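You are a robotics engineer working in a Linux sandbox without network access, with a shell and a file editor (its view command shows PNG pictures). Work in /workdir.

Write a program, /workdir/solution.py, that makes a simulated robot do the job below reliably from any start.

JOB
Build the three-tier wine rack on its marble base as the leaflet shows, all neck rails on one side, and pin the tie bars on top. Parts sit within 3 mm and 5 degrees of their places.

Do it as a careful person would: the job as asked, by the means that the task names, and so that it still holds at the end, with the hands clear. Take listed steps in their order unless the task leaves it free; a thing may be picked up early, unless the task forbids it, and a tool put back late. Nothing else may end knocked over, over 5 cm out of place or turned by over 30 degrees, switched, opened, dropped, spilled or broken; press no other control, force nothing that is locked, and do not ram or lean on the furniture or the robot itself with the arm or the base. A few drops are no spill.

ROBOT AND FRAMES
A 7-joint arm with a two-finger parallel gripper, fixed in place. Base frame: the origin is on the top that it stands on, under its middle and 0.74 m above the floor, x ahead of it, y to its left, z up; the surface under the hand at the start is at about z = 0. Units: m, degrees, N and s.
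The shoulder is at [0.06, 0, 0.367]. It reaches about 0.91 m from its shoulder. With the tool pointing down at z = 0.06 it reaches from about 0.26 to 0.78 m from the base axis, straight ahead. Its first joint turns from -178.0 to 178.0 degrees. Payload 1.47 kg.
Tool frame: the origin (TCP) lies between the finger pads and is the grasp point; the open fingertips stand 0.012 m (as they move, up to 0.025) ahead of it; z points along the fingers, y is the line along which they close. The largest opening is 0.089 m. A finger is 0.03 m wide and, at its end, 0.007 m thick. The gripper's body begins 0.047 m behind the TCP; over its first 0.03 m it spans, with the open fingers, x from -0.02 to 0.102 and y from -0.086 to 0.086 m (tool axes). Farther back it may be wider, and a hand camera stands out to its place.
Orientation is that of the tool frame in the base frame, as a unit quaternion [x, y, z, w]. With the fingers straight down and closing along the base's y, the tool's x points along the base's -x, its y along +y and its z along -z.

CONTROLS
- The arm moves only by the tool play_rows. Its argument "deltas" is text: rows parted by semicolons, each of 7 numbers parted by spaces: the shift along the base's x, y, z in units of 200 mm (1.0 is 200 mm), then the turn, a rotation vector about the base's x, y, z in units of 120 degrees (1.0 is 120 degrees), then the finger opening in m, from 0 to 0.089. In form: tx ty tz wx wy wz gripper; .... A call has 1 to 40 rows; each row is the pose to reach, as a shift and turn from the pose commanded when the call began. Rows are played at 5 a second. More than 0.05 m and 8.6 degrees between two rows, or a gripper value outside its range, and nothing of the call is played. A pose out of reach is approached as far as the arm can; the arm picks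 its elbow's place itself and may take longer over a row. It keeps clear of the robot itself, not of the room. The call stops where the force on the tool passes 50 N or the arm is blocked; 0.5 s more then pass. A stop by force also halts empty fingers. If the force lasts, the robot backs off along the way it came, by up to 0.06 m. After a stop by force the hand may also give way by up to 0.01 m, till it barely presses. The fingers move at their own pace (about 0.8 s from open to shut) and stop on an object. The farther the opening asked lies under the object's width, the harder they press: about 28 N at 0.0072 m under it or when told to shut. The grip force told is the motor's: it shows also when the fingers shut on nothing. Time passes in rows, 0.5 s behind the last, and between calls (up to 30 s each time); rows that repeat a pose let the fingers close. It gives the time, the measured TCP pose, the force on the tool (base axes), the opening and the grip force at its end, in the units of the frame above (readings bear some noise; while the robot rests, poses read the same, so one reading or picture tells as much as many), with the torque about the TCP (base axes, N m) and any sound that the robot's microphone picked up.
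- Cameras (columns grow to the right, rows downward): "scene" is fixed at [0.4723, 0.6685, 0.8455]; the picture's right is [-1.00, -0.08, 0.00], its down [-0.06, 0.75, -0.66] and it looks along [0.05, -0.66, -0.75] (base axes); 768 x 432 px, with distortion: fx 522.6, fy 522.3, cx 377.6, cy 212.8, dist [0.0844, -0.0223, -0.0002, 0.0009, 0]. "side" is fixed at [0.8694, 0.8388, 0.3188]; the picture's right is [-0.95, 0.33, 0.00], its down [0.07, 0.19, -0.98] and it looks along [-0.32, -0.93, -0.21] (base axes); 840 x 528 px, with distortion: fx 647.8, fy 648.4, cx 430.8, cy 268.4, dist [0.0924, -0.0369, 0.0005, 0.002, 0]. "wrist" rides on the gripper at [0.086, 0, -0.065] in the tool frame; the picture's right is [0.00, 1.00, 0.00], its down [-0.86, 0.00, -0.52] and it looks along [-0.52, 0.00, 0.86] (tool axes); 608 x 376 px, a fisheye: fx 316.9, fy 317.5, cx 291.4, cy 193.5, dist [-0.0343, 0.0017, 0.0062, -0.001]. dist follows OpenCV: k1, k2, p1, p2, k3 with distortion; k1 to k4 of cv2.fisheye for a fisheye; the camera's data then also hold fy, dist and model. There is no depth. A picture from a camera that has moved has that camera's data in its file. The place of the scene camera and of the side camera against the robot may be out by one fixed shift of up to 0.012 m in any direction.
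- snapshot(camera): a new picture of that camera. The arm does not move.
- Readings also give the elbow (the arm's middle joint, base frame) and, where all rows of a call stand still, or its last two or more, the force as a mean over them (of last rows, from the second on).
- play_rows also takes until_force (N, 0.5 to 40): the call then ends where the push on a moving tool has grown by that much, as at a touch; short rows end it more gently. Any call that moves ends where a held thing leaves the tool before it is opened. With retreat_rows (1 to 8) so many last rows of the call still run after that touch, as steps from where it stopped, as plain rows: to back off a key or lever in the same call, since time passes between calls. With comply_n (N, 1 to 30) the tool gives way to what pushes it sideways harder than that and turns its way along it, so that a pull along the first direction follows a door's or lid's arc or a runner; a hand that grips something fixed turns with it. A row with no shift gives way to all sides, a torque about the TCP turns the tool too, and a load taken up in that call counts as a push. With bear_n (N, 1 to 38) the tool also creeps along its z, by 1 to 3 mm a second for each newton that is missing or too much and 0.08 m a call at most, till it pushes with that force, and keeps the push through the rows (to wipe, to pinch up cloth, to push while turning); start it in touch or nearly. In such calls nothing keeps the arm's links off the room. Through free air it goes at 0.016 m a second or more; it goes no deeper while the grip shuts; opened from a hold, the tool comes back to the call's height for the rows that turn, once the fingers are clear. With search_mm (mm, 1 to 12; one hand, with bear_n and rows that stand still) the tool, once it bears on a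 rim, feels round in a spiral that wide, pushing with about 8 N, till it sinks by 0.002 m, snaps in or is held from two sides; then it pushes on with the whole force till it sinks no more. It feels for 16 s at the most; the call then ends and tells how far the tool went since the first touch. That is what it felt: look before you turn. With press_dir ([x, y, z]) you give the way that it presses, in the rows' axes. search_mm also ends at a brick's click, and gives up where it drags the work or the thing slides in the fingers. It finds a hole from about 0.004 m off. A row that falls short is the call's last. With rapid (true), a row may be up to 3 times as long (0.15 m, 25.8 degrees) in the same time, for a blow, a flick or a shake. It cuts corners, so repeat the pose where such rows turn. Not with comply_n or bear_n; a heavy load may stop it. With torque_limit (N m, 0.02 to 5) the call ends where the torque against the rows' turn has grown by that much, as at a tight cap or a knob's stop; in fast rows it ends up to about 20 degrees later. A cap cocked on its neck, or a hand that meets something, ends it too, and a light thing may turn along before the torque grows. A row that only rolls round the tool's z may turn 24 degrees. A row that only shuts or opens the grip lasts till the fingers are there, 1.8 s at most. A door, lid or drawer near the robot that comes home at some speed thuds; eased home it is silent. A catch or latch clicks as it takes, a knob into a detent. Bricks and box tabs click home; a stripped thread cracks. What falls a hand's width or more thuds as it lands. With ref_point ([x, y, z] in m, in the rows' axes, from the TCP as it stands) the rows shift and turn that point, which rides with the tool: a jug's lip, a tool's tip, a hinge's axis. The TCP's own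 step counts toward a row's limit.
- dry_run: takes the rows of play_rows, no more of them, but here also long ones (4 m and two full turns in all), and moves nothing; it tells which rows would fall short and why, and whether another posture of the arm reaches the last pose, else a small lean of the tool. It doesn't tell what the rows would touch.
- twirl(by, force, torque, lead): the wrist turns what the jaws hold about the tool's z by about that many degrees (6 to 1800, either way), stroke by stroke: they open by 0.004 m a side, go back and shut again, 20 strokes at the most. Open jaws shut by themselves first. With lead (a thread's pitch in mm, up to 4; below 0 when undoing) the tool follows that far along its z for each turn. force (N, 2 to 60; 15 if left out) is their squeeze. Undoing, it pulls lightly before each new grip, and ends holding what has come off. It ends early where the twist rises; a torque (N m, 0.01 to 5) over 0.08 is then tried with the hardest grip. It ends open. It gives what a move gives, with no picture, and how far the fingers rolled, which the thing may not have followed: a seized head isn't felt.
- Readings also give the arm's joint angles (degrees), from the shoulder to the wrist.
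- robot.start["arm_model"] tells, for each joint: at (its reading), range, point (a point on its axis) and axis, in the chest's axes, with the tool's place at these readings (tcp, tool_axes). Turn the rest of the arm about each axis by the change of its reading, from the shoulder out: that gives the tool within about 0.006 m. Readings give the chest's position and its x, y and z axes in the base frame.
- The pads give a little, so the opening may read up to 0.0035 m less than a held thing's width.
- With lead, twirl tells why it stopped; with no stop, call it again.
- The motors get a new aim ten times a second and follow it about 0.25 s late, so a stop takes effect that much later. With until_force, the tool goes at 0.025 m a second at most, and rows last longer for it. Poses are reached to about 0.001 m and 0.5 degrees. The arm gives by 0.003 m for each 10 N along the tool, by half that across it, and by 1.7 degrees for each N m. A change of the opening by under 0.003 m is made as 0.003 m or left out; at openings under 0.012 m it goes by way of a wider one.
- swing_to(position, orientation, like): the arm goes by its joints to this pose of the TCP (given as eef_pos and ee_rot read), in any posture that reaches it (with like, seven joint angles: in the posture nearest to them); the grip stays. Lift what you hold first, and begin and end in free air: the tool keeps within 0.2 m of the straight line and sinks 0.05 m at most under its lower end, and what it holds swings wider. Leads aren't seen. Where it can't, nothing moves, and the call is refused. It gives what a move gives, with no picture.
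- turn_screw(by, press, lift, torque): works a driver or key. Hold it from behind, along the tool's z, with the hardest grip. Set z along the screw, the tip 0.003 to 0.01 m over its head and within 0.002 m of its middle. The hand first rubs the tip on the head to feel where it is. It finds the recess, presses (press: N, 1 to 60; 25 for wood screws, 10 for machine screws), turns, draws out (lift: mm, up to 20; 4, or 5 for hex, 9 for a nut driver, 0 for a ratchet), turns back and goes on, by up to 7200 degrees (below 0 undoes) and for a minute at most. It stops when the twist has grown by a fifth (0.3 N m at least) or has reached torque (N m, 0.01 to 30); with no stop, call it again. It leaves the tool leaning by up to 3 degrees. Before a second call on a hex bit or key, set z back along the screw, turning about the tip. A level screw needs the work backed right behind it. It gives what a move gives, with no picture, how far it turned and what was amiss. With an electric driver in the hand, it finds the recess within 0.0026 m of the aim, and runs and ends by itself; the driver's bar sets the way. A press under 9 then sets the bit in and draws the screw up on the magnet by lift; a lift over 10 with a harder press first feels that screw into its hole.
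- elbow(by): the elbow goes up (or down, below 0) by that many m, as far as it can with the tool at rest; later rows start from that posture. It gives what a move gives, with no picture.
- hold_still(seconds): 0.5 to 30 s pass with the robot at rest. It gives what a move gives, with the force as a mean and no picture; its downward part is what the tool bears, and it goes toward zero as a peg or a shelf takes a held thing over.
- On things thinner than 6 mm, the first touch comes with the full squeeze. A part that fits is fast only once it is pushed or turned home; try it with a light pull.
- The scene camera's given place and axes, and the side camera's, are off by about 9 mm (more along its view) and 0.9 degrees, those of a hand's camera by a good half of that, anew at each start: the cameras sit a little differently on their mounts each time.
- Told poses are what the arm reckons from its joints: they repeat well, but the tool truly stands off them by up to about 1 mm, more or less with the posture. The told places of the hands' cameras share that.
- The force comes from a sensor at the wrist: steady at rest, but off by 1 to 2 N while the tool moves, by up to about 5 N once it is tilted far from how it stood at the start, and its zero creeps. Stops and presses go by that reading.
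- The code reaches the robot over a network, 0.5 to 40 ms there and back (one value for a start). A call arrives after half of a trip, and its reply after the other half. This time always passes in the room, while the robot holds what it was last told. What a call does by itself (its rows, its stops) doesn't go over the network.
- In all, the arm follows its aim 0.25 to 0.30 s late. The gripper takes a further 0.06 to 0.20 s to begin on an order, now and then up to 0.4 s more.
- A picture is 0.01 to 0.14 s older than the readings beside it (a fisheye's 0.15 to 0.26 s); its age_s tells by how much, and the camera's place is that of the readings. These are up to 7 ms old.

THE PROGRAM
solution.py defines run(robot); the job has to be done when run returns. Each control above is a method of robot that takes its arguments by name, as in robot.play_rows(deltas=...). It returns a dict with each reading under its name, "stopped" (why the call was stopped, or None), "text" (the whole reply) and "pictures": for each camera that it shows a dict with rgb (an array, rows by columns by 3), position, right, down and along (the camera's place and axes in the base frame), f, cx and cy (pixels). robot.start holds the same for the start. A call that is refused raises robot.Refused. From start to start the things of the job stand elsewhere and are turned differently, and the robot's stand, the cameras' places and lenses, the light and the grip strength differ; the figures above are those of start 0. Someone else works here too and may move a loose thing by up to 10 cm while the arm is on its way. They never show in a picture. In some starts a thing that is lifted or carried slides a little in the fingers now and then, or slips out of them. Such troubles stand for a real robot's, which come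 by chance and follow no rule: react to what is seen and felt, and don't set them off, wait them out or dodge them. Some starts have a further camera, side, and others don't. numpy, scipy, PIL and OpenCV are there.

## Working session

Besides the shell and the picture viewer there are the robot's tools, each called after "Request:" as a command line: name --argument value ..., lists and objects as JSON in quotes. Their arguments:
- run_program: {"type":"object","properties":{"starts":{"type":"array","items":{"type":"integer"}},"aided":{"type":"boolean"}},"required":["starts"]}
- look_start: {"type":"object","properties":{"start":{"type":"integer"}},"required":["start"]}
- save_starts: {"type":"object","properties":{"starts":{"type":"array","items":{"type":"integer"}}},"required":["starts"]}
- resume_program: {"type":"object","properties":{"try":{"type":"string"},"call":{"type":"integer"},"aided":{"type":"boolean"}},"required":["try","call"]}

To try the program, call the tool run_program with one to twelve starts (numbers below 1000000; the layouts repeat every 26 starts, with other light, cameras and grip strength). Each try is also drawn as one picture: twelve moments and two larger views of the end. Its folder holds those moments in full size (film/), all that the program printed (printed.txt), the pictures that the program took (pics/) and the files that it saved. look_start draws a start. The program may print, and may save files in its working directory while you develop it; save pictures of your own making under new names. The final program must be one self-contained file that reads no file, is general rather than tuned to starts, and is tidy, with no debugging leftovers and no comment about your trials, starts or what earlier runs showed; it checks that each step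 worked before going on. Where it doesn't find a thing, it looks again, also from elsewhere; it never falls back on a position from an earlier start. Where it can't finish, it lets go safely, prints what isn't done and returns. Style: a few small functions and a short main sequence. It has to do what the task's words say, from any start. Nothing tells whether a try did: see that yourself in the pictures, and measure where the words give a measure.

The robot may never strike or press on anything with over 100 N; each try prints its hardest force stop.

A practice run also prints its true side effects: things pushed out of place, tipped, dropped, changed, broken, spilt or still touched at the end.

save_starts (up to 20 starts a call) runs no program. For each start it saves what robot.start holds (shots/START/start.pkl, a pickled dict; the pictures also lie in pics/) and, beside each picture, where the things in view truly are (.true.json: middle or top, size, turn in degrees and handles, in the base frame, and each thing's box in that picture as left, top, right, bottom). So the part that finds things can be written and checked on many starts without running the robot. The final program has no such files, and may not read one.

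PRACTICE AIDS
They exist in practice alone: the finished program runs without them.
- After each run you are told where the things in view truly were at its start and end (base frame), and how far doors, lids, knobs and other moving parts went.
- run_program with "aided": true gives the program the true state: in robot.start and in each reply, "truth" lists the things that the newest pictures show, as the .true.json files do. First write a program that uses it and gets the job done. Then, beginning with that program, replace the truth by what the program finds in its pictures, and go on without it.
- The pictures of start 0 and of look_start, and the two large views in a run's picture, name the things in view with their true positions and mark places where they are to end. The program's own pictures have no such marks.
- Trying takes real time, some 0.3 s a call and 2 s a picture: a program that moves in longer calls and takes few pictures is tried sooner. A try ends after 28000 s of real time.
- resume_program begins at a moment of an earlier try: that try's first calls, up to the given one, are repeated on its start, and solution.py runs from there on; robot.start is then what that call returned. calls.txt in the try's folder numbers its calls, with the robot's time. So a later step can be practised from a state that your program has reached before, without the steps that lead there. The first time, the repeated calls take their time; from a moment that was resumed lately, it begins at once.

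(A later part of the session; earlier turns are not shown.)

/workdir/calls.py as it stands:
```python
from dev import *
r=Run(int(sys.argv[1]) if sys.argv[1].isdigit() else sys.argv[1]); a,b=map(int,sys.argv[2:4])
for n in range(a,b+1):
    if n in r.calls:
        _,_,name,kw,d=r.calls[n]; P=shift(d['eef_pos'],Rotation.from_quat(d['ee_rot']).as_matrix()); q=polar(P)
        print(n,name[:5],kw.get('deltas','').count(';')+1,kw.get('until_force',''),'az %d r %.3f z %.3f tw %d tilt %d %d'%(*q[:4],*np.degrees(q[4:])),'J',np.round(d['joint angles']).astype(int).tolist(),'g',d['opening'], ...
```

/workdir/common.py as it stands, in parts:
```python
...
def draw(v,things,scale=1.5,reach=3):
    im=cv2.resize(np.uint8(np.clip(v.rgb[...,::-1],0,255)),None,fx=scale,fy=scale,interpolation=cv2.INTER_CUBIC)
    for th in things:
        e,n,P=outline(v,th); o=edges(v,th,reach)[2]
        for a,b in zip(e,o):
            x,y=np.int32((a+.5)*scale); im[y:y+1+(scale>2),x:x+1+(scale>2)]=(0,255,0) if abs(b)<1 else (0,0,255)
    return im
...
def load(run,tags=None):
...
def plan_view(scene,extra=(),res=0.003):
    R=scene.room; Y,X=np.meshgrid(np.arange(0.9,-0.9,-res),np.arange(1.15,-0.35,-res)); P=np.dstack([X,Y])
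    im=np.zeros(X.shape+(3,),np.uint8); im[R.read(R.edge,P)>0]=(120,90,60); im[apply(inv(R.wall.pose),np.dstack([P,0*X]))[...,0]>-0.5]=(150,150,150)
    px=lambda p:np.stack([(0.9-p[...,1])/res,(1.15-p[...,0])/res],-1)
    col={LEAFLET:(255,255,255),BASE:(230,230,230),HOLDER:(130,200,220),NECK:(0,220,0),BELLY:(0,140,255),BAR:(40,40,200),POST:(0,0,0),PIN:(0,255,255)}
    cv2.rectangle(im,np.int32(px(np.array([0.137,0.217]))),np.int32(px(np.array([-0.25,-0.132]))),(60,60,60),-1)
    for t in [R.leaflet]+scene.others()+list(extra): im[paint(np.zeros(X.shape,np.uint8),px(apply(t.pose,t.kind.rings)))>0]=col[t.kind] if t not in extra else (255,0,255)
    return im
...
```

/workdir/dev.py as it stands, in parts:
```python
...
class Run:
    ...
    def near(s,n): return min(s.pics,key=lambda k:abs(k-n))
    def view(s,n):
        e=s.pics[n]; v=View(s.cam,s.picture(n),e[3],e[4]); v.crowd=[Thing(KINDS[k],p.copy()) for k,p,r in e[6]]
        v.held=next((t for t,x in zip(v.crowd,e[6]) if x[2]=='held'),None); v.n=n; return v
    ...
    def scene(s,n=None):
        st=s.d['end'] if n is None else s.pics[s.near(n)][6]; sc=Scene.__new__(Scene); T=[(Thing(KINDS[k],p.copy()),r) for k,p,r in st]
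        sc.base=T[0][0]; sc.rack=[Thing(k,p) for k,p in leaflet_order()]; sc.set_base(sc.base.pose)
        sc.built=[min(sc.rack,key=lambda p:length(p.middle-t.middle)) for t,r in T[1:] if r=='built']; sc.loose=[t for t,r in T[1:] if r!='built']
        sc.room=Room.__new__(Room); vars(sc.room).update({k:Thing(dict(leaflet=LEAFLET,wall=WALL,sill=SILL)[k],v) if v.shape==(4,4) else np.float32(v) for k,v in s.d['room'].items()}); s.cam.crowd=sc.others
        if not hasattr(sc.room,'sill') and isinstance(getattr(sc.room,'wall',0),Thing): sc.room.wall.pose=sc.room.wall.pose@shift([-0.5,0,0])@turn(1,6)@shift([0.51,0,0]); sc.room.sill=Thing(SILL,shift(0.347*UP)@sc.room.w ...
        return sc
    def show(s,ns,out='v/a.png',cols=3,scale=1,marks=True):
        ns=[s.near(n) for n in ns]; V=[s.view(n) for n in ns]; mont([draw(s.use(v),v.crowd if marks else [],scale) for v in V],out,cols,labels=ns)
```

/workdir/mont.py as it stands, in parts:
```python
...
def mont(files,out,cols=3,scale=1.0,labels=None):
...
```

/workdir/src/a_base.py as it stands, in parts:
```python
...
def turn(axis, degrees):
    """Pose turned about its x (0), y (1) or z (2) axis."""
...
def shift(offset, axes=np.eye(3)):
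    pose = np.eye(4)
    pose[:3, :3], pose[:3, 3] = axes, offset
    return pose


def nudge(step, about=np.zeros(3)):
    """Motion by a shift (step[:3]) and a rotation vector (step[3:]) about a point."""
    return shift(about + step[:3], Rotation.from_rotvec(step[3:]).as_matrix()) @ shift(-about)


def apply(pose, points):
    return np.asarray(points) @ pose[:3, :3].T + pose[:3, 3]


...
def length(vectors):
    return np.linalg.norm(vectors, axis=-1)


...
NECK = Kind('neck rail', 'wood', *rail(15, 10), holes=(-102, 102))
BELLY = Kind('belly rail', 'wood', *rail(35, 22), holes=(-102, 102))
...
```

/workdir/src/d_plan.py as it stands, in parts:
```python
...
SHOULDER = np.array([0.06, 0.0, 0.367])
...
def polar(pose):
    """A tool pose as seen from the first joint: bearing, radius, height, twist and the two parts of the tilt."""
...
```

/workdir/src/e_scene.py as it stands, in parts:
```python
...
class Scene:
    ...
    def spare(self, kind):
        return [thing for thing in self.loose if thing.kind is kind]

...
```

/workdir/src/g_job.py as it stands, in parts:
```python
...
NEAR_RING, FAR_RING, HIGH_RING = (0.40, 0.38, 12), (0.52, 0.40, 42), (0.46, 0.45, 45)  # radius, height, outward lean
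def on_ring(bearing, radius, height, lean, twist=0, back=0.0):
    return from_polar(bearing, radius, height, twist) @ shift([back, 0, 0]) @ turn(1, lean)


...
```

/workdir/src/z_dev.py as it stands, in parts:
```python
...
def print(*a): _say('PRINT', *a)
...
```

```bash
cd /workdir && python3 calls.py 230 316 346 | cut -c1-200; grep -n "pick tie" runs/015_start230/trace.txt runs/015_start234/trace.txt | cut -c1-200; python3 calls.py 234 304 322 | cut -c1-200; python3 calls.py 229 2 14 | cut -c1-200
```

```text
316 play_ 3  az 9 r 0.410 z 0.294 tw -9 tilt 0 0 J [-8, -10, 17, 133, 3, 57, 6] g 0.036  
317 play_ 4  az 9 r 0.410 z 0.313 tw -8 tilt 0 0 J [-8, -11, 17, 131, 4, 60, 6] g 0.036  
319 play_ 16  az 28 r 0.232 z 0.131 tw -13 tilt 0 0 J [9, -22, 27, 176, 23, 25, -2] g 0.036  
320 elbow 1  az 28 r 0.232 z 0.131 tw -13 tilt 0 0 J [9, -22, 27, 176, 23, 25, -2] g 0.036  ['row 1']
321 play_ 2  az 28 r 0.232 z 0.131 tw -13 tilt 0 0 J [9, -22, 27, 176, 23, 25, -2] g 0.036  
322 play_ 3  az 28 r 0.232 z 0.131 tw -13 tilt 0 0 J [9, -22, 27, 176, 23, 25, -2] g 0.0388  
324 play_ 22 6 az 20 r 0.214 z 0.053 tw -4 tilt 0 0 J [21, 12, -19, 171, -68, -4, 54] g 0.0388  
325 play_ 8 6 az 19 r 0.211 z 0.029 tw -3 tilt 0 0 J [51, 29, -45, 168, -66, -22, 58] g 0.0388  
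326 play_ 3  az 19 r 0.211 z 0.029 tw -3 tilt 0 0 J [51, 29, -45, 168, -66, -22, 58] g 0.0239  
327 play_ 12  az 27 r 0.233 z 0.129 tw -12 tilt 0 0 J [95, 23, -81, 152, -135, -33, 139] g 0.0239  
328 play_ 16  az 32 r 0.487 z 0.337 tw -31 tilt 0 0 J [68, 58, -84, 72, -122, -94, 175] g 0.0239  ['row 13 (row 13: joint 6, 7 at its end (1 is at the shoulder); short by 0.008 m and 1.0 degrees)']
329 play_ 18  az 58 r 0.460 z 0.451 tw 0 tilt 0 -44 J [155, 32, -128, 119, -120, -51, 126] g 0.0239  
330 elbow 1  az 57 r 0.461 z 0.450 tw 0 tilt 0 -45 J [169, 24, -134, 117, -133, -42, 137] g 0.0239  ['row 1']
331 play_ 2  az 57 r 0.460 z 0.450 tw 0 tilt 0 -45 J [169, 24, -134, 117, -133, -42, 137] g 0.0239  
333 play_ 22  az -23 r 0.548 z 0.301 tw 44 tilt 0 0 J [-15, 66, -50, 27, -135, -96, 123] g 0.0239  ['row 21 (row 21: joint 6 at its end (1 is at the shoulder); short by 0.009 m and 0.0 degrees)']
334 play_ 18  az -23 r 0.460 z 0.449 tw 0 tilt 0 -44 J [91, 22, -135, 117, -137, -41, 140] g 0.0239  
335 elbow 1  az -23 r 0.460 z 0.449 tw 0 tilt 0 -44 J [104, 18, -142, 115, -148, -38, 150] g 0.0239  ['row 1']
336 play_ 2  az -23 r 0.460 z 0.449 tw 0 tilt 0 -44 J [103, 18, -142, 115, -148, -38, 150] g 0.0239  
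338 play_ 22  az -23 r 0.575 z 0.092 tw 84 tilt 0 -2 J [-12, 76, -40, 43, -137, -69, 79] g 0.0239  
339 play_ 4  az -22 r 0.577 z 0.082 tw 86 tilt 0 -1 J [-16, 84, -42, 28, -136, -74, 81] g 0.0239  ['row 1 (row 1: the arm is stretched; short by 0.008 m and 2.0 degrees)']
340 play_ 22  az -23 r 0.478 z 0.451 tw 0 tilt 0 -45 J [84, 21, -128, 113, -135, -41, 139] g 0.0239  
341 play_ 4  az -23 r 0.461 z 0.450 tw 0 tilt 0 -45 J [88, 24, -134, 117, -132, -43, 136] g 0.0239  
342 elbow 1  az -23 r 0.461 z 0.450 tw 0 tilt 0 -45 J [97, 20, -138, 116, -141, -40, 143] g 0.0239  ['row 1']
343 play_ 2  az -23 r 0.461 z 0.450 tw 0 tilt 0 -45 J [97, 20, -138, 116, -141, -40, 143] g 0.0239  
345 play_ 22  az -24 r 0.536 z 0.238 tw -49 tilt 0 -19 J [22, 77, -97, 100, -88, -83, 175] g 0.0239  ['row 14 (row 14: joint 7 at its end (1 is at the shoulder); short by 0.011 m and 3.0 degrees)']
346 play_ 17  az -24 r 0.460 z 0.451 tw 0 tilt 0 -45 J [50, 55, -125, 122, -97, -74, 114] g 0.0239  
runs/015_start230/trace.txt:146: 301  624.4  pick tie bar (460.6 -243.8 7.0) up 1.00 cost 0.71 pitch 0 tip (0.0 0.0 5.0) open 0.039 aside (0.0 0.0) az -31 r 0.47 z 0.03 tw -86
runs/015_start230/trace.txt:155: 318  661.3  pick tie bar (249.0 67.6 7.0) up 1.00 cost 1.63 pitch 0 tip (10.0 -0.0 5.0) open 0.039 aside (6.9 39.4) az 19 r 0.21 z 0.03 tw -4
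runs/015_start230/trace.txt:177: 373  791.2  pick tie bar (496.0 -194.5 7.0) up 1.00 cost 0.54 pitch 0 tip (0.0 0.0 5.0) open 0.039 aside (0.0 0.0) az -24 r 0.48 z 0.03 tw 0
runs/015_start234/trace.txt:138: 285  546.1  pick tie bar (139.7 -335.6 7.0) up 1.00 cost 0.90 pitch 0 tip (0.0 0.0 5.0) open 0.039 aside (0.0 0.0) az -76 r 0.34 z 0.03 tw 70
runs/015_start234/trace.txt:147: 303  580.2  pick tie bar (234.8 -117.5 7.0) up 1.00 cost 1.74 pitch 0 tip (0.0 0.0 5.0) open 0.039 aside (6.9 -39.4) az -33 r 0.21 z 0.03 tw -89
runs/015_start234/trace.txt:168: 380  740.9  pick tie bar (304.9 -424.2 7.0) up 1.00 cost 0.58 pitch 0 tip (0.0 0.0 5.0) open 0.039 aside (0.0 0.0) az -59 r 0.49 z 0.03 tw 0
304 play_ 22  az -40 r 0.239 z 0.130 tw -82 tilt 0 0 J [-20, -20, -28, 174, -22, 25, 97] g 0.0358  
305 elbow 1  az -40 r 0.240 z 0.130 tw -82 tilt 0 0 J [-20, -20, -28, 174, -22, 25, 97] g 0.0358  ['row 1']
306 play_ 2  az -40 r 0.240 z 0.130 tw -82 tilt 0 0 J [-20, -20, -28, 174, -22, 25, 97] g 0.0358  
307 play_ 3  az -40 r 0.240 z 0.130 tw -82 tilt 0 0 J [-20, -19, -28, 174, -22, 25, 97] g 0.0387  
309 play_ 22 6 az -34 r 0.214 z 0.054 tw -88 tilt 0 0 J [-35, 11, 19, 171, 65, -4, 42] g 0.0387  
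310 play_ 8 6 az -33 r 0.210 z 0.030 tw -89 tilt 0 0 J [-67, 30, 47, 168, 68, -23, 33] g 0.0387  
311 play_ 3  az -33 r 0.210 z 0.031 tw -89 tilt 0 0 J [-67, 30, 47, 168, 68, -23, 33] g 0.024  
312 play_ 12  az -40 r 0.239 z 0.130 tw -82 tilt 0 0 J [-106, 24, 80, 150, 134, -34, -43] g 0.024  
313 play_ 22  az 7 r 0.483 z 0.340 tw -56 tilt 0 0 J [-27, 53, 76, 72, 129, -90, -91] g 0.024  
314 play_ 3  az 7 r 0.483 z 0.339 tw -56 tilt 0 0 J [-27, 53, 76, 72, 129, -90, -91] g 0.024  
315 elbow 1  az 7 r 0.483 z 0.340 tw -56 tilt 0 0 J [-14, 39, 41, 69, 155, -81, -107] g 0.024  ['row 1']
316 play_ 2  az 7 r 0.483 z 0.339 tw -56 tilt 0 0 J [-14, 39, 41, 69, 155, -81, -107] g 0.024  
317 play_ 22  az 32 r 0.460 z 0.450 tw 0 tilt 0 -44 J [-84, 21, 136, 116, 139, -41, -142] g 0.024  
318 elbow 1  az 32 r 0.460 z 0.450 tw 0 tilt 0 -44 J [-96, 17, 143, 115, 149, -38, -151] g 0.024  ['row 1']
319 play_ 2  az 32 r 0.460 z 0.450 tw 0 tilt 0 -44 J [-96, 18, 143, 115, 149, -38, -151] g 0.024  
321 play_ 22  az -18 r 0.488 z 0.302 tw 53 tilt 0 -18 J [-68, 78, 109, 106, 91, -95, -176] g 0.024  ['row 13 (row 13: joint 6, 7 at its end (1 is at the shoulder); short by 0.008 m and 1.0 degrees)']
322 play_ 20  az -43 r 0.460 z 0.451 tw 0 tilt 0 -44 J [-117, 56, 125, 122, 97, -75, -114] g 0.024  
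2 play_ 22  az -6 r 0.400 z 0.371 tw -21 tilt 0 -10 J [113, 39, -131, 133, 34, 67, -7] g 0.0887  
3 play_ 3  az -6 r 0.400 z 0.380 tw 0 tilt 0 -12 J [119, 37, -135, 134, 31, 65, -26] g 0.0887  
4 elbow 1  az -6 r 0.400 z 0.380 tw 0 tilt 0 -12 J [144, 27, -155, 135, 15, 59, -12] g 0.0887  ['row 1']
5 play_ 2  az -6 r 0.400 z 0.380 tw 0 tilt 0 -12 J [144, 27, -155, 135, 15, 59, -12] g 0.0887  
6 play_ 2  az -6 r 0.400 z 0.380 tw 0 tilt 0 -12 J [144, 27, -155, 135, 15, 59, -12] g 0.0887  
8 play_ 8  az 24 r 0.400 z 0.380 tw 0 tilt 0 -11 J [155, 34, -139, 134, 27, 63, -22] g 0.0887  
9 elbow 1  az 24 r 0.400 z 0.380 tw 0 tilt 0 -11 J [175, 27, -154, 135, 15, 59, -12] g 0.0887  ['row 1']
10 play_ 2  az 24 r 0.400 z 0.380 tw 0 tilt 0 -11 J [174, 27, -154, 135, 15, 59, -12] g 0.0887  
12 play_ 8  az 54 r 0.400 z 0.380 tw 0 tilt 0 -12 J [175, 40, -132, 134, 34, 66, -28] g 0.0887  ["row 6 (row 6: the arm would meet the robot's body; short by 0.009 m and 1.0 degrees)"]
13 play_ 1  az 54 r 0.401 z 0.380 tw 0 tilt 0 -11 J [175, 39, -133, 133, 34, 67, -28] g 0.0887  
14 elbow 1  az 54 r 0.400 z 0.380 tw 0 tilt 0 -11 J [175, 39, -133, 133, 34, 67, -28] g 0.0887  ['row 1']
```

```bash
cd /workdir && cat > t18.py <<'E'
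from dev import *
st=pickle.load(open('shots/226/start.pkl','rb')); m=st['arm_model']; print(str(m)[:1200])
E
python3 t18.py
```

```text
{'at': [-99.45, -10.1, 5.14, 134.98, 1.1, 55.11, 85.0], 'range': [[-175.0, 175.0], [-116.0, 118.0], [-175.0, 175.0], [-3.0, 181.0], [-175.0, 175.0], [-95.0, 178.0], [-175.0, 175.0]], 'point': [[0.06, 0.0, 0.0], [0.06, 0.0, 0.0], [0.0684, 0.0507, 0.2885], [0.0646, -0.0008, 0.2977], [0.0377, -0.325, 0.1652], [0.0377, -0.325, 0.1652], [0.0311, -0.4006, 0.0682]], 'axis': [[0.0, 0.0, 1.0], [0.9864, -0.1641, 0.0], [0.0288, 0.173, 0.9845], [0.997, -0.0764, -0.0157], [-0.0716, -0.817, -0.5722], [0.9962, -0.0874, 0.0], [0.0001, 0.0002, -1.0]], 'slides': [False, False, False, False, False, False, False], 'tcp': [0.0311, -0.4006, -0.0816], 'tool_axes': [[-1.0, 0.0002, -0.0001], [0.0002, 1.0, 0.0002], [0.0001, 0.0002, -1.0]]}
```

```bash
cd /workdir && cat > kin.py <<'E'
from dev import *
from scipy.optimize import least_squares
_m=pickle.load(open('/workdir/shots/226/start.pkl','rb'))['arm_model']
def fk(q):
    P=shift(_m['tcp'],np.array(_m['tool_axes']).T)
    for k in range(6,-1,-1): P=nudge(np.r_[0,0,0,np.radians(q[k]-_m['at'][k])*np.array(_m['axis'][k])],np.array(_m['point'][k]))@P
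    return shift([0,0,0.367])@P
def ik(P,like):
    like=np.array(like,float); R=np.array(_m['range']).T
    f=lambda q:np.r_[(fk(q)-P)[:3].ravel()*1000,(q-like)*0.01]
    return least_squares(f,np.clip(like,R[0]+1,R[1]-1),bounds=R).x
def wander(a,b):
    P=np.array([fk(q)[:3,3] for q in np.linspace(a,b,25)]); d=P[-1]-P[0]; t=np.clip((P-P[0])@d/(d@d+1e-9),0,1)
    return [round(float(x),2) for x in (length(P-P[0]-t[:,None]*d).max(),min(P[0,2],P[-1,2])-P[:,2].min(),length(P[:,:2]-SHOULDER[:2]).max())]
E
cat > t18.py <<'E'
from kin import *
Q=[[169,24,-134,117,-133,-42,137],[103,18,-142,115,-148,-38,150],[-96,18,143,115,149,-38,-151],[50,55,-125,122,-97,-74,114],[144,27,-155,135,15,59,-12],[175,39,-133,133,34,67,-28]]
for s in (221,222,223,224,225,226,227,230,234):
    r=Run(s)
    for n,c in r.calls.items():
        if c[2]=='swing_to': Q.append(r.calls[n-1][4]['joint angles']); print(s,n,np.round(Q[-1]),np.round(c[4]['joint angles']),wander(Q[-1],c[4]['joint angles']))
for ring in ((0.46,0.45,45),(0.46,0.45,0),(0.5,0.5,20),(0.52,0.45,20),(0.48,0.55,10)):
    u=ik(on_ring(0,*ring),[0,0,0,110,0,50,0]); print(ring,np.round(u))
    print('  ',[wander(q,u+[polar(fk(q))[0],0,0,0,0,0,0]) for q in Q[:9]])
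for s in list(range(216,235))+[236,237,240]:
    r=Run(s); sc=r.scene(r.first); P=r.pics[1][3]; b=polar(P)[0]; W=inv(sc.room.wall.pose); o=apply(W,SHOULDER)[0]+0.5; d=(W@turn(2,b))[0,0]
    print(s%26,'%.2f %.2f'%(-o,-o/max(d,0.01)),int(r.calls[max(n for n in r.calls if n<7)][4]['joint angles'][2]),end=' | ')
E
python3 t18.py
```

```text
230 363 [   5.  -13.   18.  113. -168.  -35.  168.] [ 28. -32.   1. 147.  -0.  21.   0.] [0.15, 0.0, 0.53]
234 351 [  14.  -13.  -16.  113.  168.  -35. -169.] [ -8. -32.   0. 147.  -0.  20.   0.] [0.15, 0.0, 0.53]
(0.46, 0.45, 45) [ -0. -32.  -0. 147.   0.  20.  -0.]
   [[0.13, 0.07, 0.57], [0.13, 0.07, 0.57], [0.13, 0.07, 0.57], [0.19, 0.1, 0.59], [0.18, 0.18, 0.46], [0.2, 0.2, 0.46], [0.15, 0.0, 0.53], [0.15, 0.0, 0.53]]
(0.46, 0.45, 0) [ -0.  -3.  -0. 101.  -0.  83.  -0.]
   [[0.22, 0.01, 0.66], [0.22, 0.0, 0.65], [0.22, 0.0, 0.65], [0.29, 0.07, 0.67], [0.09, 0.09, 0.46], [0.13, 0.13, 0.46], [0.26, 0.0, 0.61], [0.25, 0.0, 0.61]]
(0.5, 0.5, 20) [ -0. -11.  -0. 107.  -0.  64.  -0.]
   [[0.17, 0.0, 0.65], [0.16, 0.0, 0.65], [0.16, 0.0, 0.65], [0.26, 0.05, 0.67], [0.11, 0.1, 0.5], [0.13, 0.13, 0.5], [0.19, 0.0, 0.6], [0.19, 0.0, 0.6]]
(0.52, 0.45, 20) [ -0.  -8.  -0. 112.  -0.  56.  -0.]
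   [[0.15, 0.0, 0.64], [0.14, 0.0, 0.64], [0.13, 0.0, 0.64], [0.23, 0.08, 0.66], [0.12, 0.11, 0.52], [0.15, 0.14, 0.52], [0.19, 0.0, 0.6], [0.19, 0.0, 0.6]]
(0.48, 0.55, 10) [-0. -4. -0. 88. -0. 87. -0.]
   [[0.22, 0.0, 0.67], [0.21, 0.0, 0.66], [0.2, 0.0, 0.66], [0.29, 0.02, 0.7], [0.08, 0.05, 0.49], [0.1, 0.09, 0.49], [0.22, 0.0, 0.61], [0.22, 0.0, 0.61]]
8 0.65 65.03 -25 | 9 0.71 1.26 -22 | 10 0.71 0.71 4 | 11 0.72 0.88 0 | 12 0.65 1.58 -154 | 13 0.71 0.72 6 | 14 0.73 0.73 4 | 15 0.68 0.69 4 | 16 0.67 0.85 2 | 17 0.70 0.71 5 | 18 0.66 0.66 6 | 19 0.66 0.70 2 | 20 0.68 59.17 -18 | 21 0.61 3.85 -154 | 22 0.65 1.52 -24 | 23 0.57 0.91 -16 | 24 0.66 0.66 8 | 25 0.58 0.58 0 | 0 0.73 0.93 24 | 2 0.72 2.77 29 | 3 0.70 0.70 -23 | 6 0.68 0.98 -5 | 
```

```bash
cd /workdir && cat > t18.py <<'E'
from kin import *
Q=[[169,24,-134,117,-133,-42,137],[103,18,-142,115,-148,-38,150],[50,55,-125,122,-97,-74,114],[5,-13,18,113,-168,-35,168]]
for ring in ((0.51,0.45,30),(0.52,0.45,35),(0.5,0.42,30),(0.54,0.45,40)):
    u=ik(on_ring(0,*ring),[0,0,0,110,0,50,0]); print(ring,np.round(u))
    print('  ',[wander(q,u+[polar(fk(q))[0],0,0,0,0,0,0]) for q in Q[:9]])
for ring in ((0.42,0.45,-12),(0.42,0.5,-10)):
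  P=on_ring(0,*ring)
  for like in ([0,0,0,100,0,80,0],[150,5,-150,100,0,80,0],[100,25,-100,100,20,80,0],[95,50,-100,100,50,80,0]):
    q=ik(P,like); print(np.round(q),wander(q,ik(on_ring(0,*NEAR_RING),[0,0,0,110,0,50,0])),wander(q,ik(on_ring(0,0.5,0.42,30),[0,0,0,110,0,50,0])))
E
python3 t18.py; sed -n '172,235p' runs/015_start230/trace.txt | cut -c1-180
```

```text
(0.51, 0.45, 30) [ -0. -16.  -0. 125.  -0.  41.  -0.]
   [[0.12, 0.03, 0.62], [0.11, 0.02, 0.62], [0.21, 0.09, 0.64], [0.16, 0.0, 0.58]]
(0.52, 0.45, 35) [ -0. -16.  -0. 128.   0.  33.  -0.]
   [[0.1, 0.03, 0.62], [0.09, 0.03, 0.61], [0.19, 0.09, 0.63], [0.15, 0.0, 0.58]]
(0.5, 0.42, 30) [ -0. -17.  -0. 130.  -0.  36.  -0.]
   [[0.12, 0.01, 0.61], [0.11, 0.0, 0.61], [0.2, 0.07, 0.62], [0.17, 0.0, 0.57]]
(0.54, 0.45, 40) [ -0. -14.  -0. 129.   0.  25.  -0.]
   [[0.08, 0.04, 0.62], [0.07, 0.03, 0.61], [0.17, 0.09, 0.63], [0.14, 0.0, 0.58]]
[-0. -1. -0. 96. -0. 97. -0.] [0.0, 0.0, 0.42] [0.01, 0.0, 0.5]
[ 150.    1. -150.   96.    0.   97.   -0.] [0.04, 0.03, 0.42] [0.06, 0.05, 0.5]
[ 88.  13. -97.  96.  11.  98. -11.] [0.03, 0.03, 0.42] [0.07, 0.06, 0.5]
[  79.   32. -103.   94.   26.  104.  -25.] [0.07, 0.06, 0.42] [0.13, 0.11, 0.5]
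[ -0.  -0.  -0.  87.  -0. 103.  -0.] [0.01, 0.0, 0.42] [0.0, 0.0, 0.5]
[ 150.    1. -150.   87.    0.  103.   -0.] [0.03, 0.01, 0.43] [0.03, 0.02, 0.5]
[ 87.  12. -97.  87.  11. 104. -10.] [0.03, 0.0, 0.43] [0.04, 0.03, 0.5]
[  78.   29. -103.   86.   25.  109.  -23.] [0.06, 0.04, 0.43] [0.1, 0.07, 0.5]
 353  744.7    let go; on base (-360.9 -22.7 53.8) gave (0.0 0.0 0.0)
 360  760.4  LIMBER [45.9, 24.8, -32.7, 84.5, -157.8, -79.7, 57.6]
 363  771.7    now [28.4, -32.2, 0.7, 146.7, -0.1, 20.7, 0.5]
 373  791.2  stock 3 views; missing [] fallen [] 1s
 373  791.2 INSTALL 15 tie bar cpu 83
 373  791.2  pick tie bar (496.0 -194.5 7.0) up 1.00 cost 0.54 pitch 0 tip (0.0 0.0 5.0) open 0.039 aside (0.0 0.0) az -24 r 0.48 z 0.03 tw 0
 378  806.2    fit tie bar  (-0.0 0.8 0.0) [ 0.  -0.   0.4] m 0.34>0.71
 382  815.9  place
 384  820.9    fit tie bar HELD (0.8 0.2 1.9) [-0.   2.8  0.3] m 0.24>0.47
 384  820.9    fit tie bar HELD (0.9 0.5 2.4) [0.  3.6 0. ] m 0.24>0.54
 384  820.9  SLIDE (-0.6 0.5 2.4) 3.6 deg
 384  820.9    fit marble base  (0.2 0.8 0.0) [ 0. -0.  0.] m 0.85>0.84
 386  827.1    play_rows 15    (465.5 271.0 296.8) F [0.2, -1.8, 2.9] T [0.16, -0.25, -0.01] g 0.0239 
 386  827.1    let go; on base (101.6 -1.6 271.4) gave (1.4 -0.4 -2.5)
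 390  831.2    fit tie bar  (0.2 0.3 -0.3) [-0.  0. -0.] m 0.52>0.61
 390  831.2 INSTALL 16 pin cpu 83
 390  831.2  pick pin (564.6 -34.9 22.0) up 1.00 cost 0.47 pitch 0 tip (0.0 -0.0 32.0) open 0.036 aside (0.0 0.0) az -3 r 0.51 z 0.06 tw 4
 393  849.0    fit pin  (-0.7 0.3 -0.0) [-0. -0.  0.] m 0.71>0.72
 397  858.9  place
 399  862.8    fit pin HELD (-0.2 0.2 -0.3) [0.  0.1 0. ] m 0.53>0.60
 399  862.8    fit marble base  (-0.0 0.6 0.0) [-0.   0.  -0.1] m 0.74>0.74
 401  868.9    play_rows 15    (410.0 66.3 305.3) F [0.3, -1.4, 1.8] T [0.12, -0.01, 0.0] g 0.0204 
 401  868.9    let go; on base (-102.2 54.4 270.3) gave (1.0 0.2 -1.8)
 405  873.0    fit pin  (0.4 0.7 0.4) [ 0.1 -0.   0. ] m 0.26>0.69
 405  873.0 INSTALL 17 pin cpu 96
 405  873.0  pick pin (500.4 -93.4 22.0) up 1.00 cost 0.48 pitch 0 tip (-0.0 -0.0 32.0) open 0.036 aside (0.0 0.0) az -11 r 0.45 z 0.06 tw 0
 408  887.2    fit pin  (-0.6 0.4 -0.0) [0. 0. 0.] m 0.79>0.79
 412  896.9  place
 414  900.1    fit pin HELD (-0.3 0.4 0.3) [-0.1  0.  -0. ] m 0.62>0.65
 414  900.1    fit marble base  (0.2 0.1 -0.0) [0. 0. 0.] m 0.33>0.38
 416  906.2    play_rows 15    (520.0 67.5 305.2) F [0.1, -1.5, 2.2] T [0.11, 0.01, 0.02] g 0.0204 
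 416  906.2    let go; on base (-101.7 -55.7 270.2) gave (1.2 -0.2 -1.7)
 420  910.4    fit pin  (0.2 0.1 0.2) [ 0. -0.  0.] m 0.72>0.75
 420  910.4 INSTALL 18 pin cpu 106
 420  910.4  pick pin (288.7 -343.7 22.0) up 1.00 cost 0.54 pitch 0 tip (-0.0 -0.0 32.0) open 0.036 aside (0.0 0.0) az -56 r 0.41 z 0.06 tw -3
 426  928.6    fit pin  (-0.4 0.5 0.0) [-0. -0.  0.] m 0.70>0.76
 430  938.3  place
 433  947.4    fit pin HELD (0.2 0.7 0.7) [-0.2 -0.1 -0. ] m 0.29>0.83
 433  947.4    fit marble base  (0.5 0.6 -0.0) [-0. -0. -0.] m 0.90>0.89
 435  951.1    play_rows 15 stopped in row 9: the force on   (410.8 271.6 335.1) F [-0.4, -1.0, 0.3] T [0.16, -0.04, 0.02] g 0.0204 
 437  952.5    fit pin HELD (-0.6 0.2 0.8) [ 0.  -0.3  0. ] m 0.65>0.70
 437  952.5    fit marble base  (0.3 0.3 -0.0) [0. 0. 0.] m 0.91>0.90
 439  956.3    play_rows 15 stopped in row 9: the force on   (410.0 271.4 334.7) F [0.4, -0.5, 0.0] T [0.17, 0.02, 0.01] g 0.0204 
 441  957.6    fit pin HELD (-0.2 0.2 0.3) [ 0.1 -0.  -0. ] m 0.56>0.65
 441  957.6    fit marble base  (0.6 0.3 0.0) [ 0.  0. -0.] m 0.89>0.90
 443  961.5    play_rows 15 stopped in row 10: the force o   (413.1 271.4 334.0) F [-0.2, -1.7, 0.0] T [0.16, 0.01, 0.0] g 0.0204 
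 445  962.8    fit pin HELD (-0.4 0.2 -0.2) [ 0.  0. -0.] m 0.34>0.45
 445  962.8    fit marble base  (0.4 0.5 -0.0) [0. 0. 0.] m 0.90>0.90
 447  969.0    play_rows 15    (407.8 272.5 310.8) F [0.3, -0.2, 8.5] T [0.12, 0.06, -0.01] g 0.0209 
 447  969.0    let go; on base (104.1 55.6 275.8) gave (3.0 -0.3 -7.3)
 451  973.1    fit pin  (0.3 -0.3 0.3) [-0. -0. -0.] m 0.03>0.04
 451  973.1 PRINT Setback: the pin is not seen in its place.
 458  987.8  stock 3 views; missing [] fallen [] 1s
 458  987.8 INSTALL 19 pin cpu 120
 458  987.8  pick pin (232.7 -275.5 22.0) up 1.00 cost 0.67 pitch 0 tip (-0.0 -0.0 32.0) open 0.036 aside (0.0 0.0) az -57 r 0.33 z 0.06 tw -2
 463 1003.5    fit pin  (0.0 0.3 0.0) [-0. -0.  0.] m 0.78>0.79
 467 1013.3  place
 470 1022.6    fit pin HELD (-0.1 0.2 -0.2) [0.  0.1 0. ] m 0.27>0.26
 470 1022.6    fit marble base  (0.3 0.3 -0.0) [0.  0.  0.1] m 0.56>0.67
 472 1026.5    play_rows 15 stopped in row 10: the force o   (519.8 271.6 335.1) F [0.0, -0.8, 0.0] T [0.2, 0.01, 0.0] g 0.0209 
 474 1027.9    fit pin HELD (-0.2 0.9 -0.0) [-0.2 -0.2 -0. ] m 0.25>0.25
 474 1027.9    fit marble base  (0.7 0.4 0.0) [-0.  -0.   0.1] m 0.50>0.78
 476 1031.8    play_rows 15 stopped in row 10: the force o   (520.3 271.8 334.7) F [-0.1, -1.1, 0.4] T [0.12, 0.04, 0.01] g 0.0209 
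 478 1033.2    fit pin HELD (0.5 1.1 0.7) [-0.1 -0.1  0. ] m 0.14>0.39
```

```bash
cd /workdir && sed -n '158,172p' runs/015_start230/trace.txt | cut -c1-180; python3 calls.py 230 346 359 | cut -c1-150; cat > t18.py <<'E'
from dev import *
r=Run(230); r.show([378,384,390,433,451,458])
E
python3 t18.py
```

```text
 328  684.6    play_rows   ['out of reach, approached as far as the arm can']  (468.4 265.1 337.0) F [-0.7, -0.7, -1.1] T [0.09, -0.09, 0.0] g 0.0239 [68.3, 58.5, -84.3, 72.0, -121
 328  684.6  LIMBER [68.3, 58.5, -84.3, 72.0, -121.7, -94.4, 175.4]
 332  690.8 PRINT Setback: a move was refused: it found no way there; nothing moved.
 332  690.8  FREE HAND
 332  690.8  place
 333  696.4    play_rows   ['out of reach, approached as far as the arm can']  (563.5 -217.4 300.8) F [-0.2, -1.0, -0.4] T [0.13, -0.02, 0.01] g 0.0239 [-15.0, 65.6, -50.2, 26.9, -
 333  696.4  LIMBER [-15.0, 65.6, -50.2, 26.9, -135.3, -95.9, 123.4]
 337  702.6  place
 339  708.5    play_rows   ['out of reach, approached as far as the arm can']  (591.9 -224.8 81.7) F [-0.2, -0.4, -0.8] T [0.06, -0.01, 0.0] g 0.0239 [-15.7, 83.7, -42.1, 27.9, -13
 339  708.5  LIMBER [-15.7, 83.7, -42.1, 27.9, -136.3, -74.5, 81.4]
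 344  716.9  place
 345  720.4    play_rows   ['out of reach, approached as far as the arm can']  (548.5 -219.5 238.2) F [-0.3, -1.0, -0.9] T [0.1, -0.06, 0.06] g 0.0239 [22.4, 76.6, -96.7, 99.5, -88
 345  720.4  LIMBER [22.4, 76.6, -96.7, 99.5, -88.1, -82.6, 175.1]
 353  744.7    play_rows 4 stopped in row 11: the force o   (479.8 -188.2 77.1) F [-0.6, -1.4, -0.9] T [0.12, -0.1, 0.15] g 0.0239 
 353  744.7    let go; on base (-360.9 -22.7 53.8) gave (0.0 0.0 0.0)
346 play_ 17  az -24 r 0.460 z 0.451 tw 0 tilt 0 -45 J [50, 55, -125, 122, -97, -74, 114] g 0.0239  
347 elbow 1  az -24 r 0.460 z 0.452 tw 0 tilt 0 -45 J [94, 21, -138, 116, -140, -40, 142] g 0.0239  ['row 1']
348 play_ 2  az -24 r 0.460 z 0.451 tw 0 tilt 0 -45 J [94, 21, -138, 116, -140, -40, 142] g 0.0239  
350 play_ 22 4 az -24 r 0.459 z 0.342 tw 0 tilt 0 -45 J [110, 14, -149, 135, -125, -20, 121] g 0.0239  
351 play_ 22 4 az -24 r 0.459 z 0.232 tw 0 tilt 0 -45 J [87, -4, -108, 162, 9, -29, -9] g 0.0239  
352 play_ 22 4 az -24 r 0.460 z 0.124 tw 0 tilt 0 -45 J [114, -42, -134, 155, 20, -56, -35] g 0.0239  
353 play_ 22 4 az -24 r 0.460 z 0.077 tw 0 tilt 0 -45 J [118, -53, -141, 150, 15, -62, -36] g 0.0239 stopped in row 11: the force on the tool 
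354 play_ 2  az -24 r 0.460 z 0.077 tw 0 tilt 0 -45 J [118, -53, -141, 150, 15, -62, -36] g 0.0239  
355 play_ 3  az -24 r 0.460 z 0.077 tw 0 tilt 0 -45 J [118, -53, -141, 150, 15, -62, -36] g 0.036  
356 play_ 5  az -24 r 0.460 z 0.122 tw 0 tilt 0 -45 J [115, -42, -135, 154, 20, -56, -35] g 0.036  
357 play_ 22  az 4 r 0.449 z 0.330 tw 54 tilt 4 -19 J [58, 18, -71, 107, -146, -53, 94] g 0.036  
358 play_ 17  az 29 r 0.423 z 0.360 tw 103 tilt 9 2 J [55, 28, -47, 85, -151, -82, 52] g 0.036  
359 elbow 1  az 29 r 0.423 z 0.360 tw 103 tilt 9 2 J [46, 25, -33, 84, -158, -80, 58] g 0.036  ['row 1']
```

View /workdir/v/a.png

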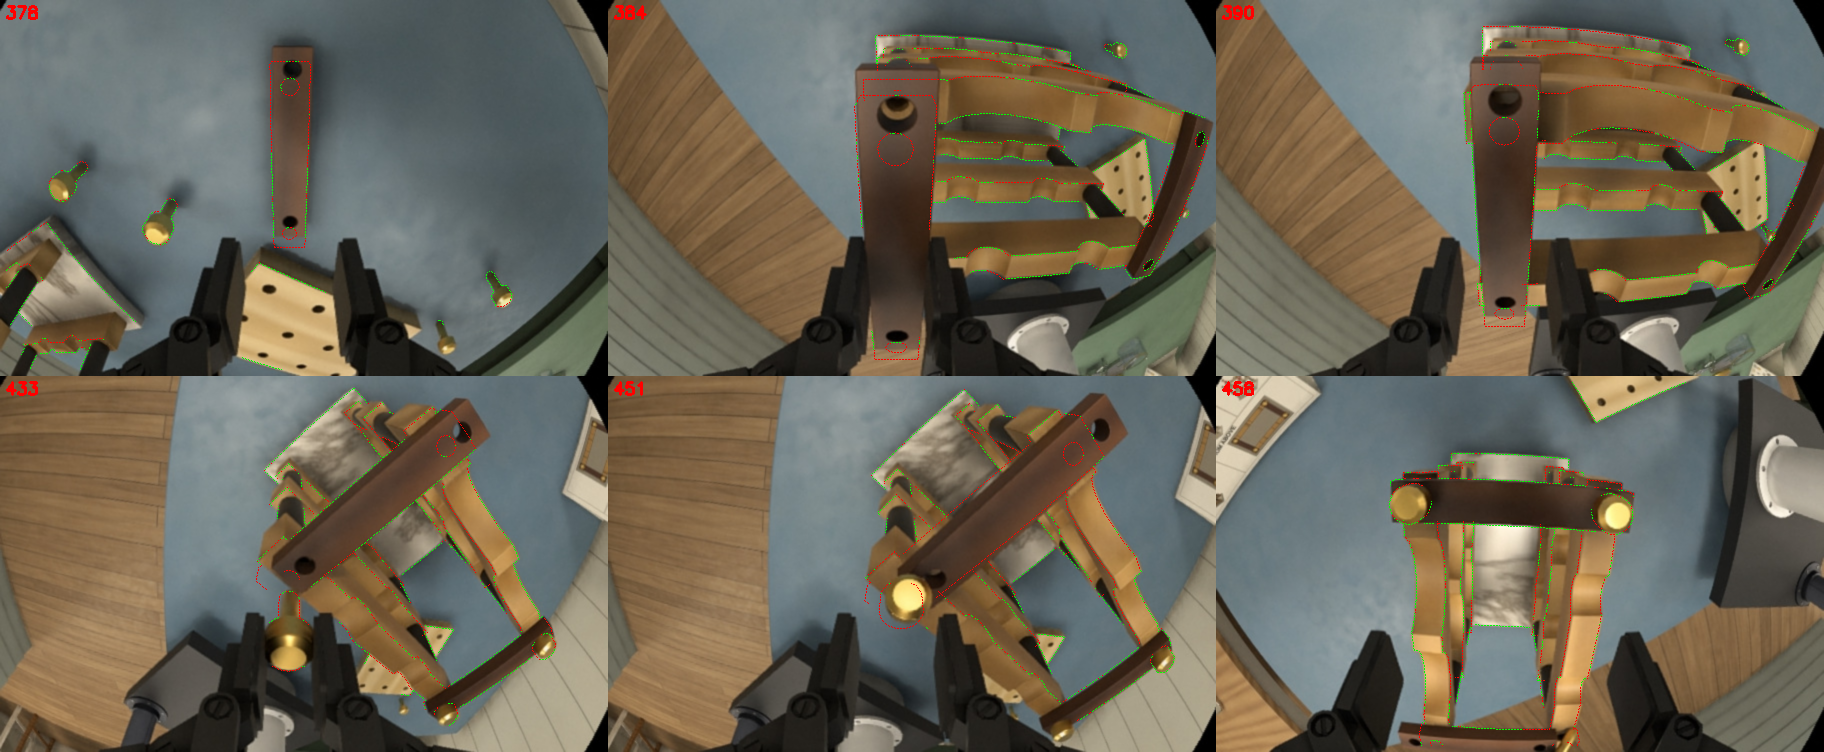

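```bash
cd /workdir && sed -n '4,22p' runs/015_start228/trace.txt | cut -c1-180; grep -n "pick neck\|PARK" runs/015_start229/trace.txt | cut -c1-180 | head; cat > t18.py <<'E'
from dev import *
r=Run(228); ns=[r.near(n) for n in (41,50,53)]; ims=[]
sc=r.scene(60)
for n in ns: v=r.view(n); ims.append(draw(v,sc.spare(NECK)+sc.spare(BELLY),1))
ims.append(cv2.resize(plan_view(r.scene()),(451,376)))
r=Run(229); sc=r.scene(); ims.append(draw(r.view(r.near(264)),sc.spare(NECK),1)); ims.append(cv2.resize(plan_view(sc),(451,376)))
mont(ims,'v/a.png',3)
E
python3 t18.py
```

```text
  37   53.0  mount (2.6 0.7 -4.6) [ 0.47  0.42 -0.6 ] base (279.4 401.5 10.0) m 0.98
  37   53.0 INSTALL 0 neck rail cpu 18
  37   53.0  pick neck rail (313.1 707.2 20.0) up 1.00 cost 0.98 pitch 20 tip (5.8 -0.0 14.0) open 0.037 aside (0.0 0.0) az 70 r 0.75 z 0.04 tw 19
  41   79.0    fit neck rail  (-0.4 0.3 -0.2) [ 0.  0. -0.] m 0.98>0.98
  45   88.3    play_rows  stopped in row 9: the held thi   (313.5 704.0 137.5) F [0.3, -0.1, 0.0] T [0.02, 0.02, 0.03] g 0.0 
  45   88.3 PRINT Setback: the neck rail slipped out of the fingers.
  56  107.7  stock 3 views; missing [] fallen [] 4s
  56  107.7 INSTALL 0 neck rail cpu 24
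  56  107.7  pick neck rail (93.2 693.4 20.0) up 1.00 cost 0.47 pitch 0 tip (0.0 -0.0 13.0) open 0.037 aside (0.0 0.0) az 87 r 0.69 z 0.04 tw 58
  60  121.4    fit neck rail  (-0.6 -0.1 0.0) [-0.  0. -0.] m 0.96>0.98
  64  131.0  place
  66  134.0    fit neck rail HELD (-0.2 -0.3 4.3) [ 0.6 -1.7 -0.1] m 0.11>0.96
  66  134.0    fit neck rail HELD (-0.2 -0.2 5.0) [-0.  -1.3 -0. ] m 0.11>0.93
  66  134.0  SLIDE (0.2 -0.2 5.0) 1.3 deg
  66  134.0    fit marble base  (-0.1 0.6 -0.0) [-0. -0. -0.] m 0.48>0.72
  68  140.1    play_rows 15    (224.8 401.5 63.6) F [-0.8, -3.0, 5.5] T [-0.23, -0.01, 0.07] g 0.0219 
  68  140.1    let go; on base (-0.2 54.8 40.6) gave (0.4 0.1 -2.6)
  72  144.3    fit neck rail  (-0.2 0.2 0.3) [-0.  -0.2  0.2] m 0.76>0.91
  72  144.3 INSTALL 1 belly rail cpu 25
8:  62   79.7  pick neck rail (627.5 -141.5 20.0) up 1.00 cost 0.58 pitch 0 tip (-10.0 0.0 13.0) open 0.037 aside (0.0 0.0) az -14 r 0.59 z 0.04 tw -72
25: 103  171.9  PARK belly rail (831.7 -167.3 20.0)
32: 123  225.1  PARK belly rail (802.5 -279.2 20.0)
76: 220  419.1  pick neck rail (825.1 -107.6 20.0) up 1.00 cost 0.83 pitch 20 tip (5.8 -0.0 14.0) open 0.037 aside (0.0 0.0) az -8 r 0.77 z 0.04 tw 7
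80: 243  459.5  PARK neck rail (861.9 -164.8 20.0)
81: 243  459.5  pick neck rail (861.9 -164.8 20.0) up 1.00 cost 1.49 pitch 30 tip (-4.5 0.0 22.2) open 0.037 aside (0.0 0.0) az -11 r 0.81 z 0.04 tw 9
86: 267  514.7  PARK neck rail (859.3 -199.3 11.0)
88: 267  514.7  pick neck rail (761.5 73.0 20.0) up 1.00 cost 0.45 pitch 10 tip (-3.0 0.0 13.3) open 0.037 aside (0.0 0.0) az 5 r 0.70 z 0.04 tw -27
142: 381  736.2  PARK neck rail (859.3 -199.3 11.0)
145: 394  761.4  PARK neck rail (858.8 -199.1 11.0)
```

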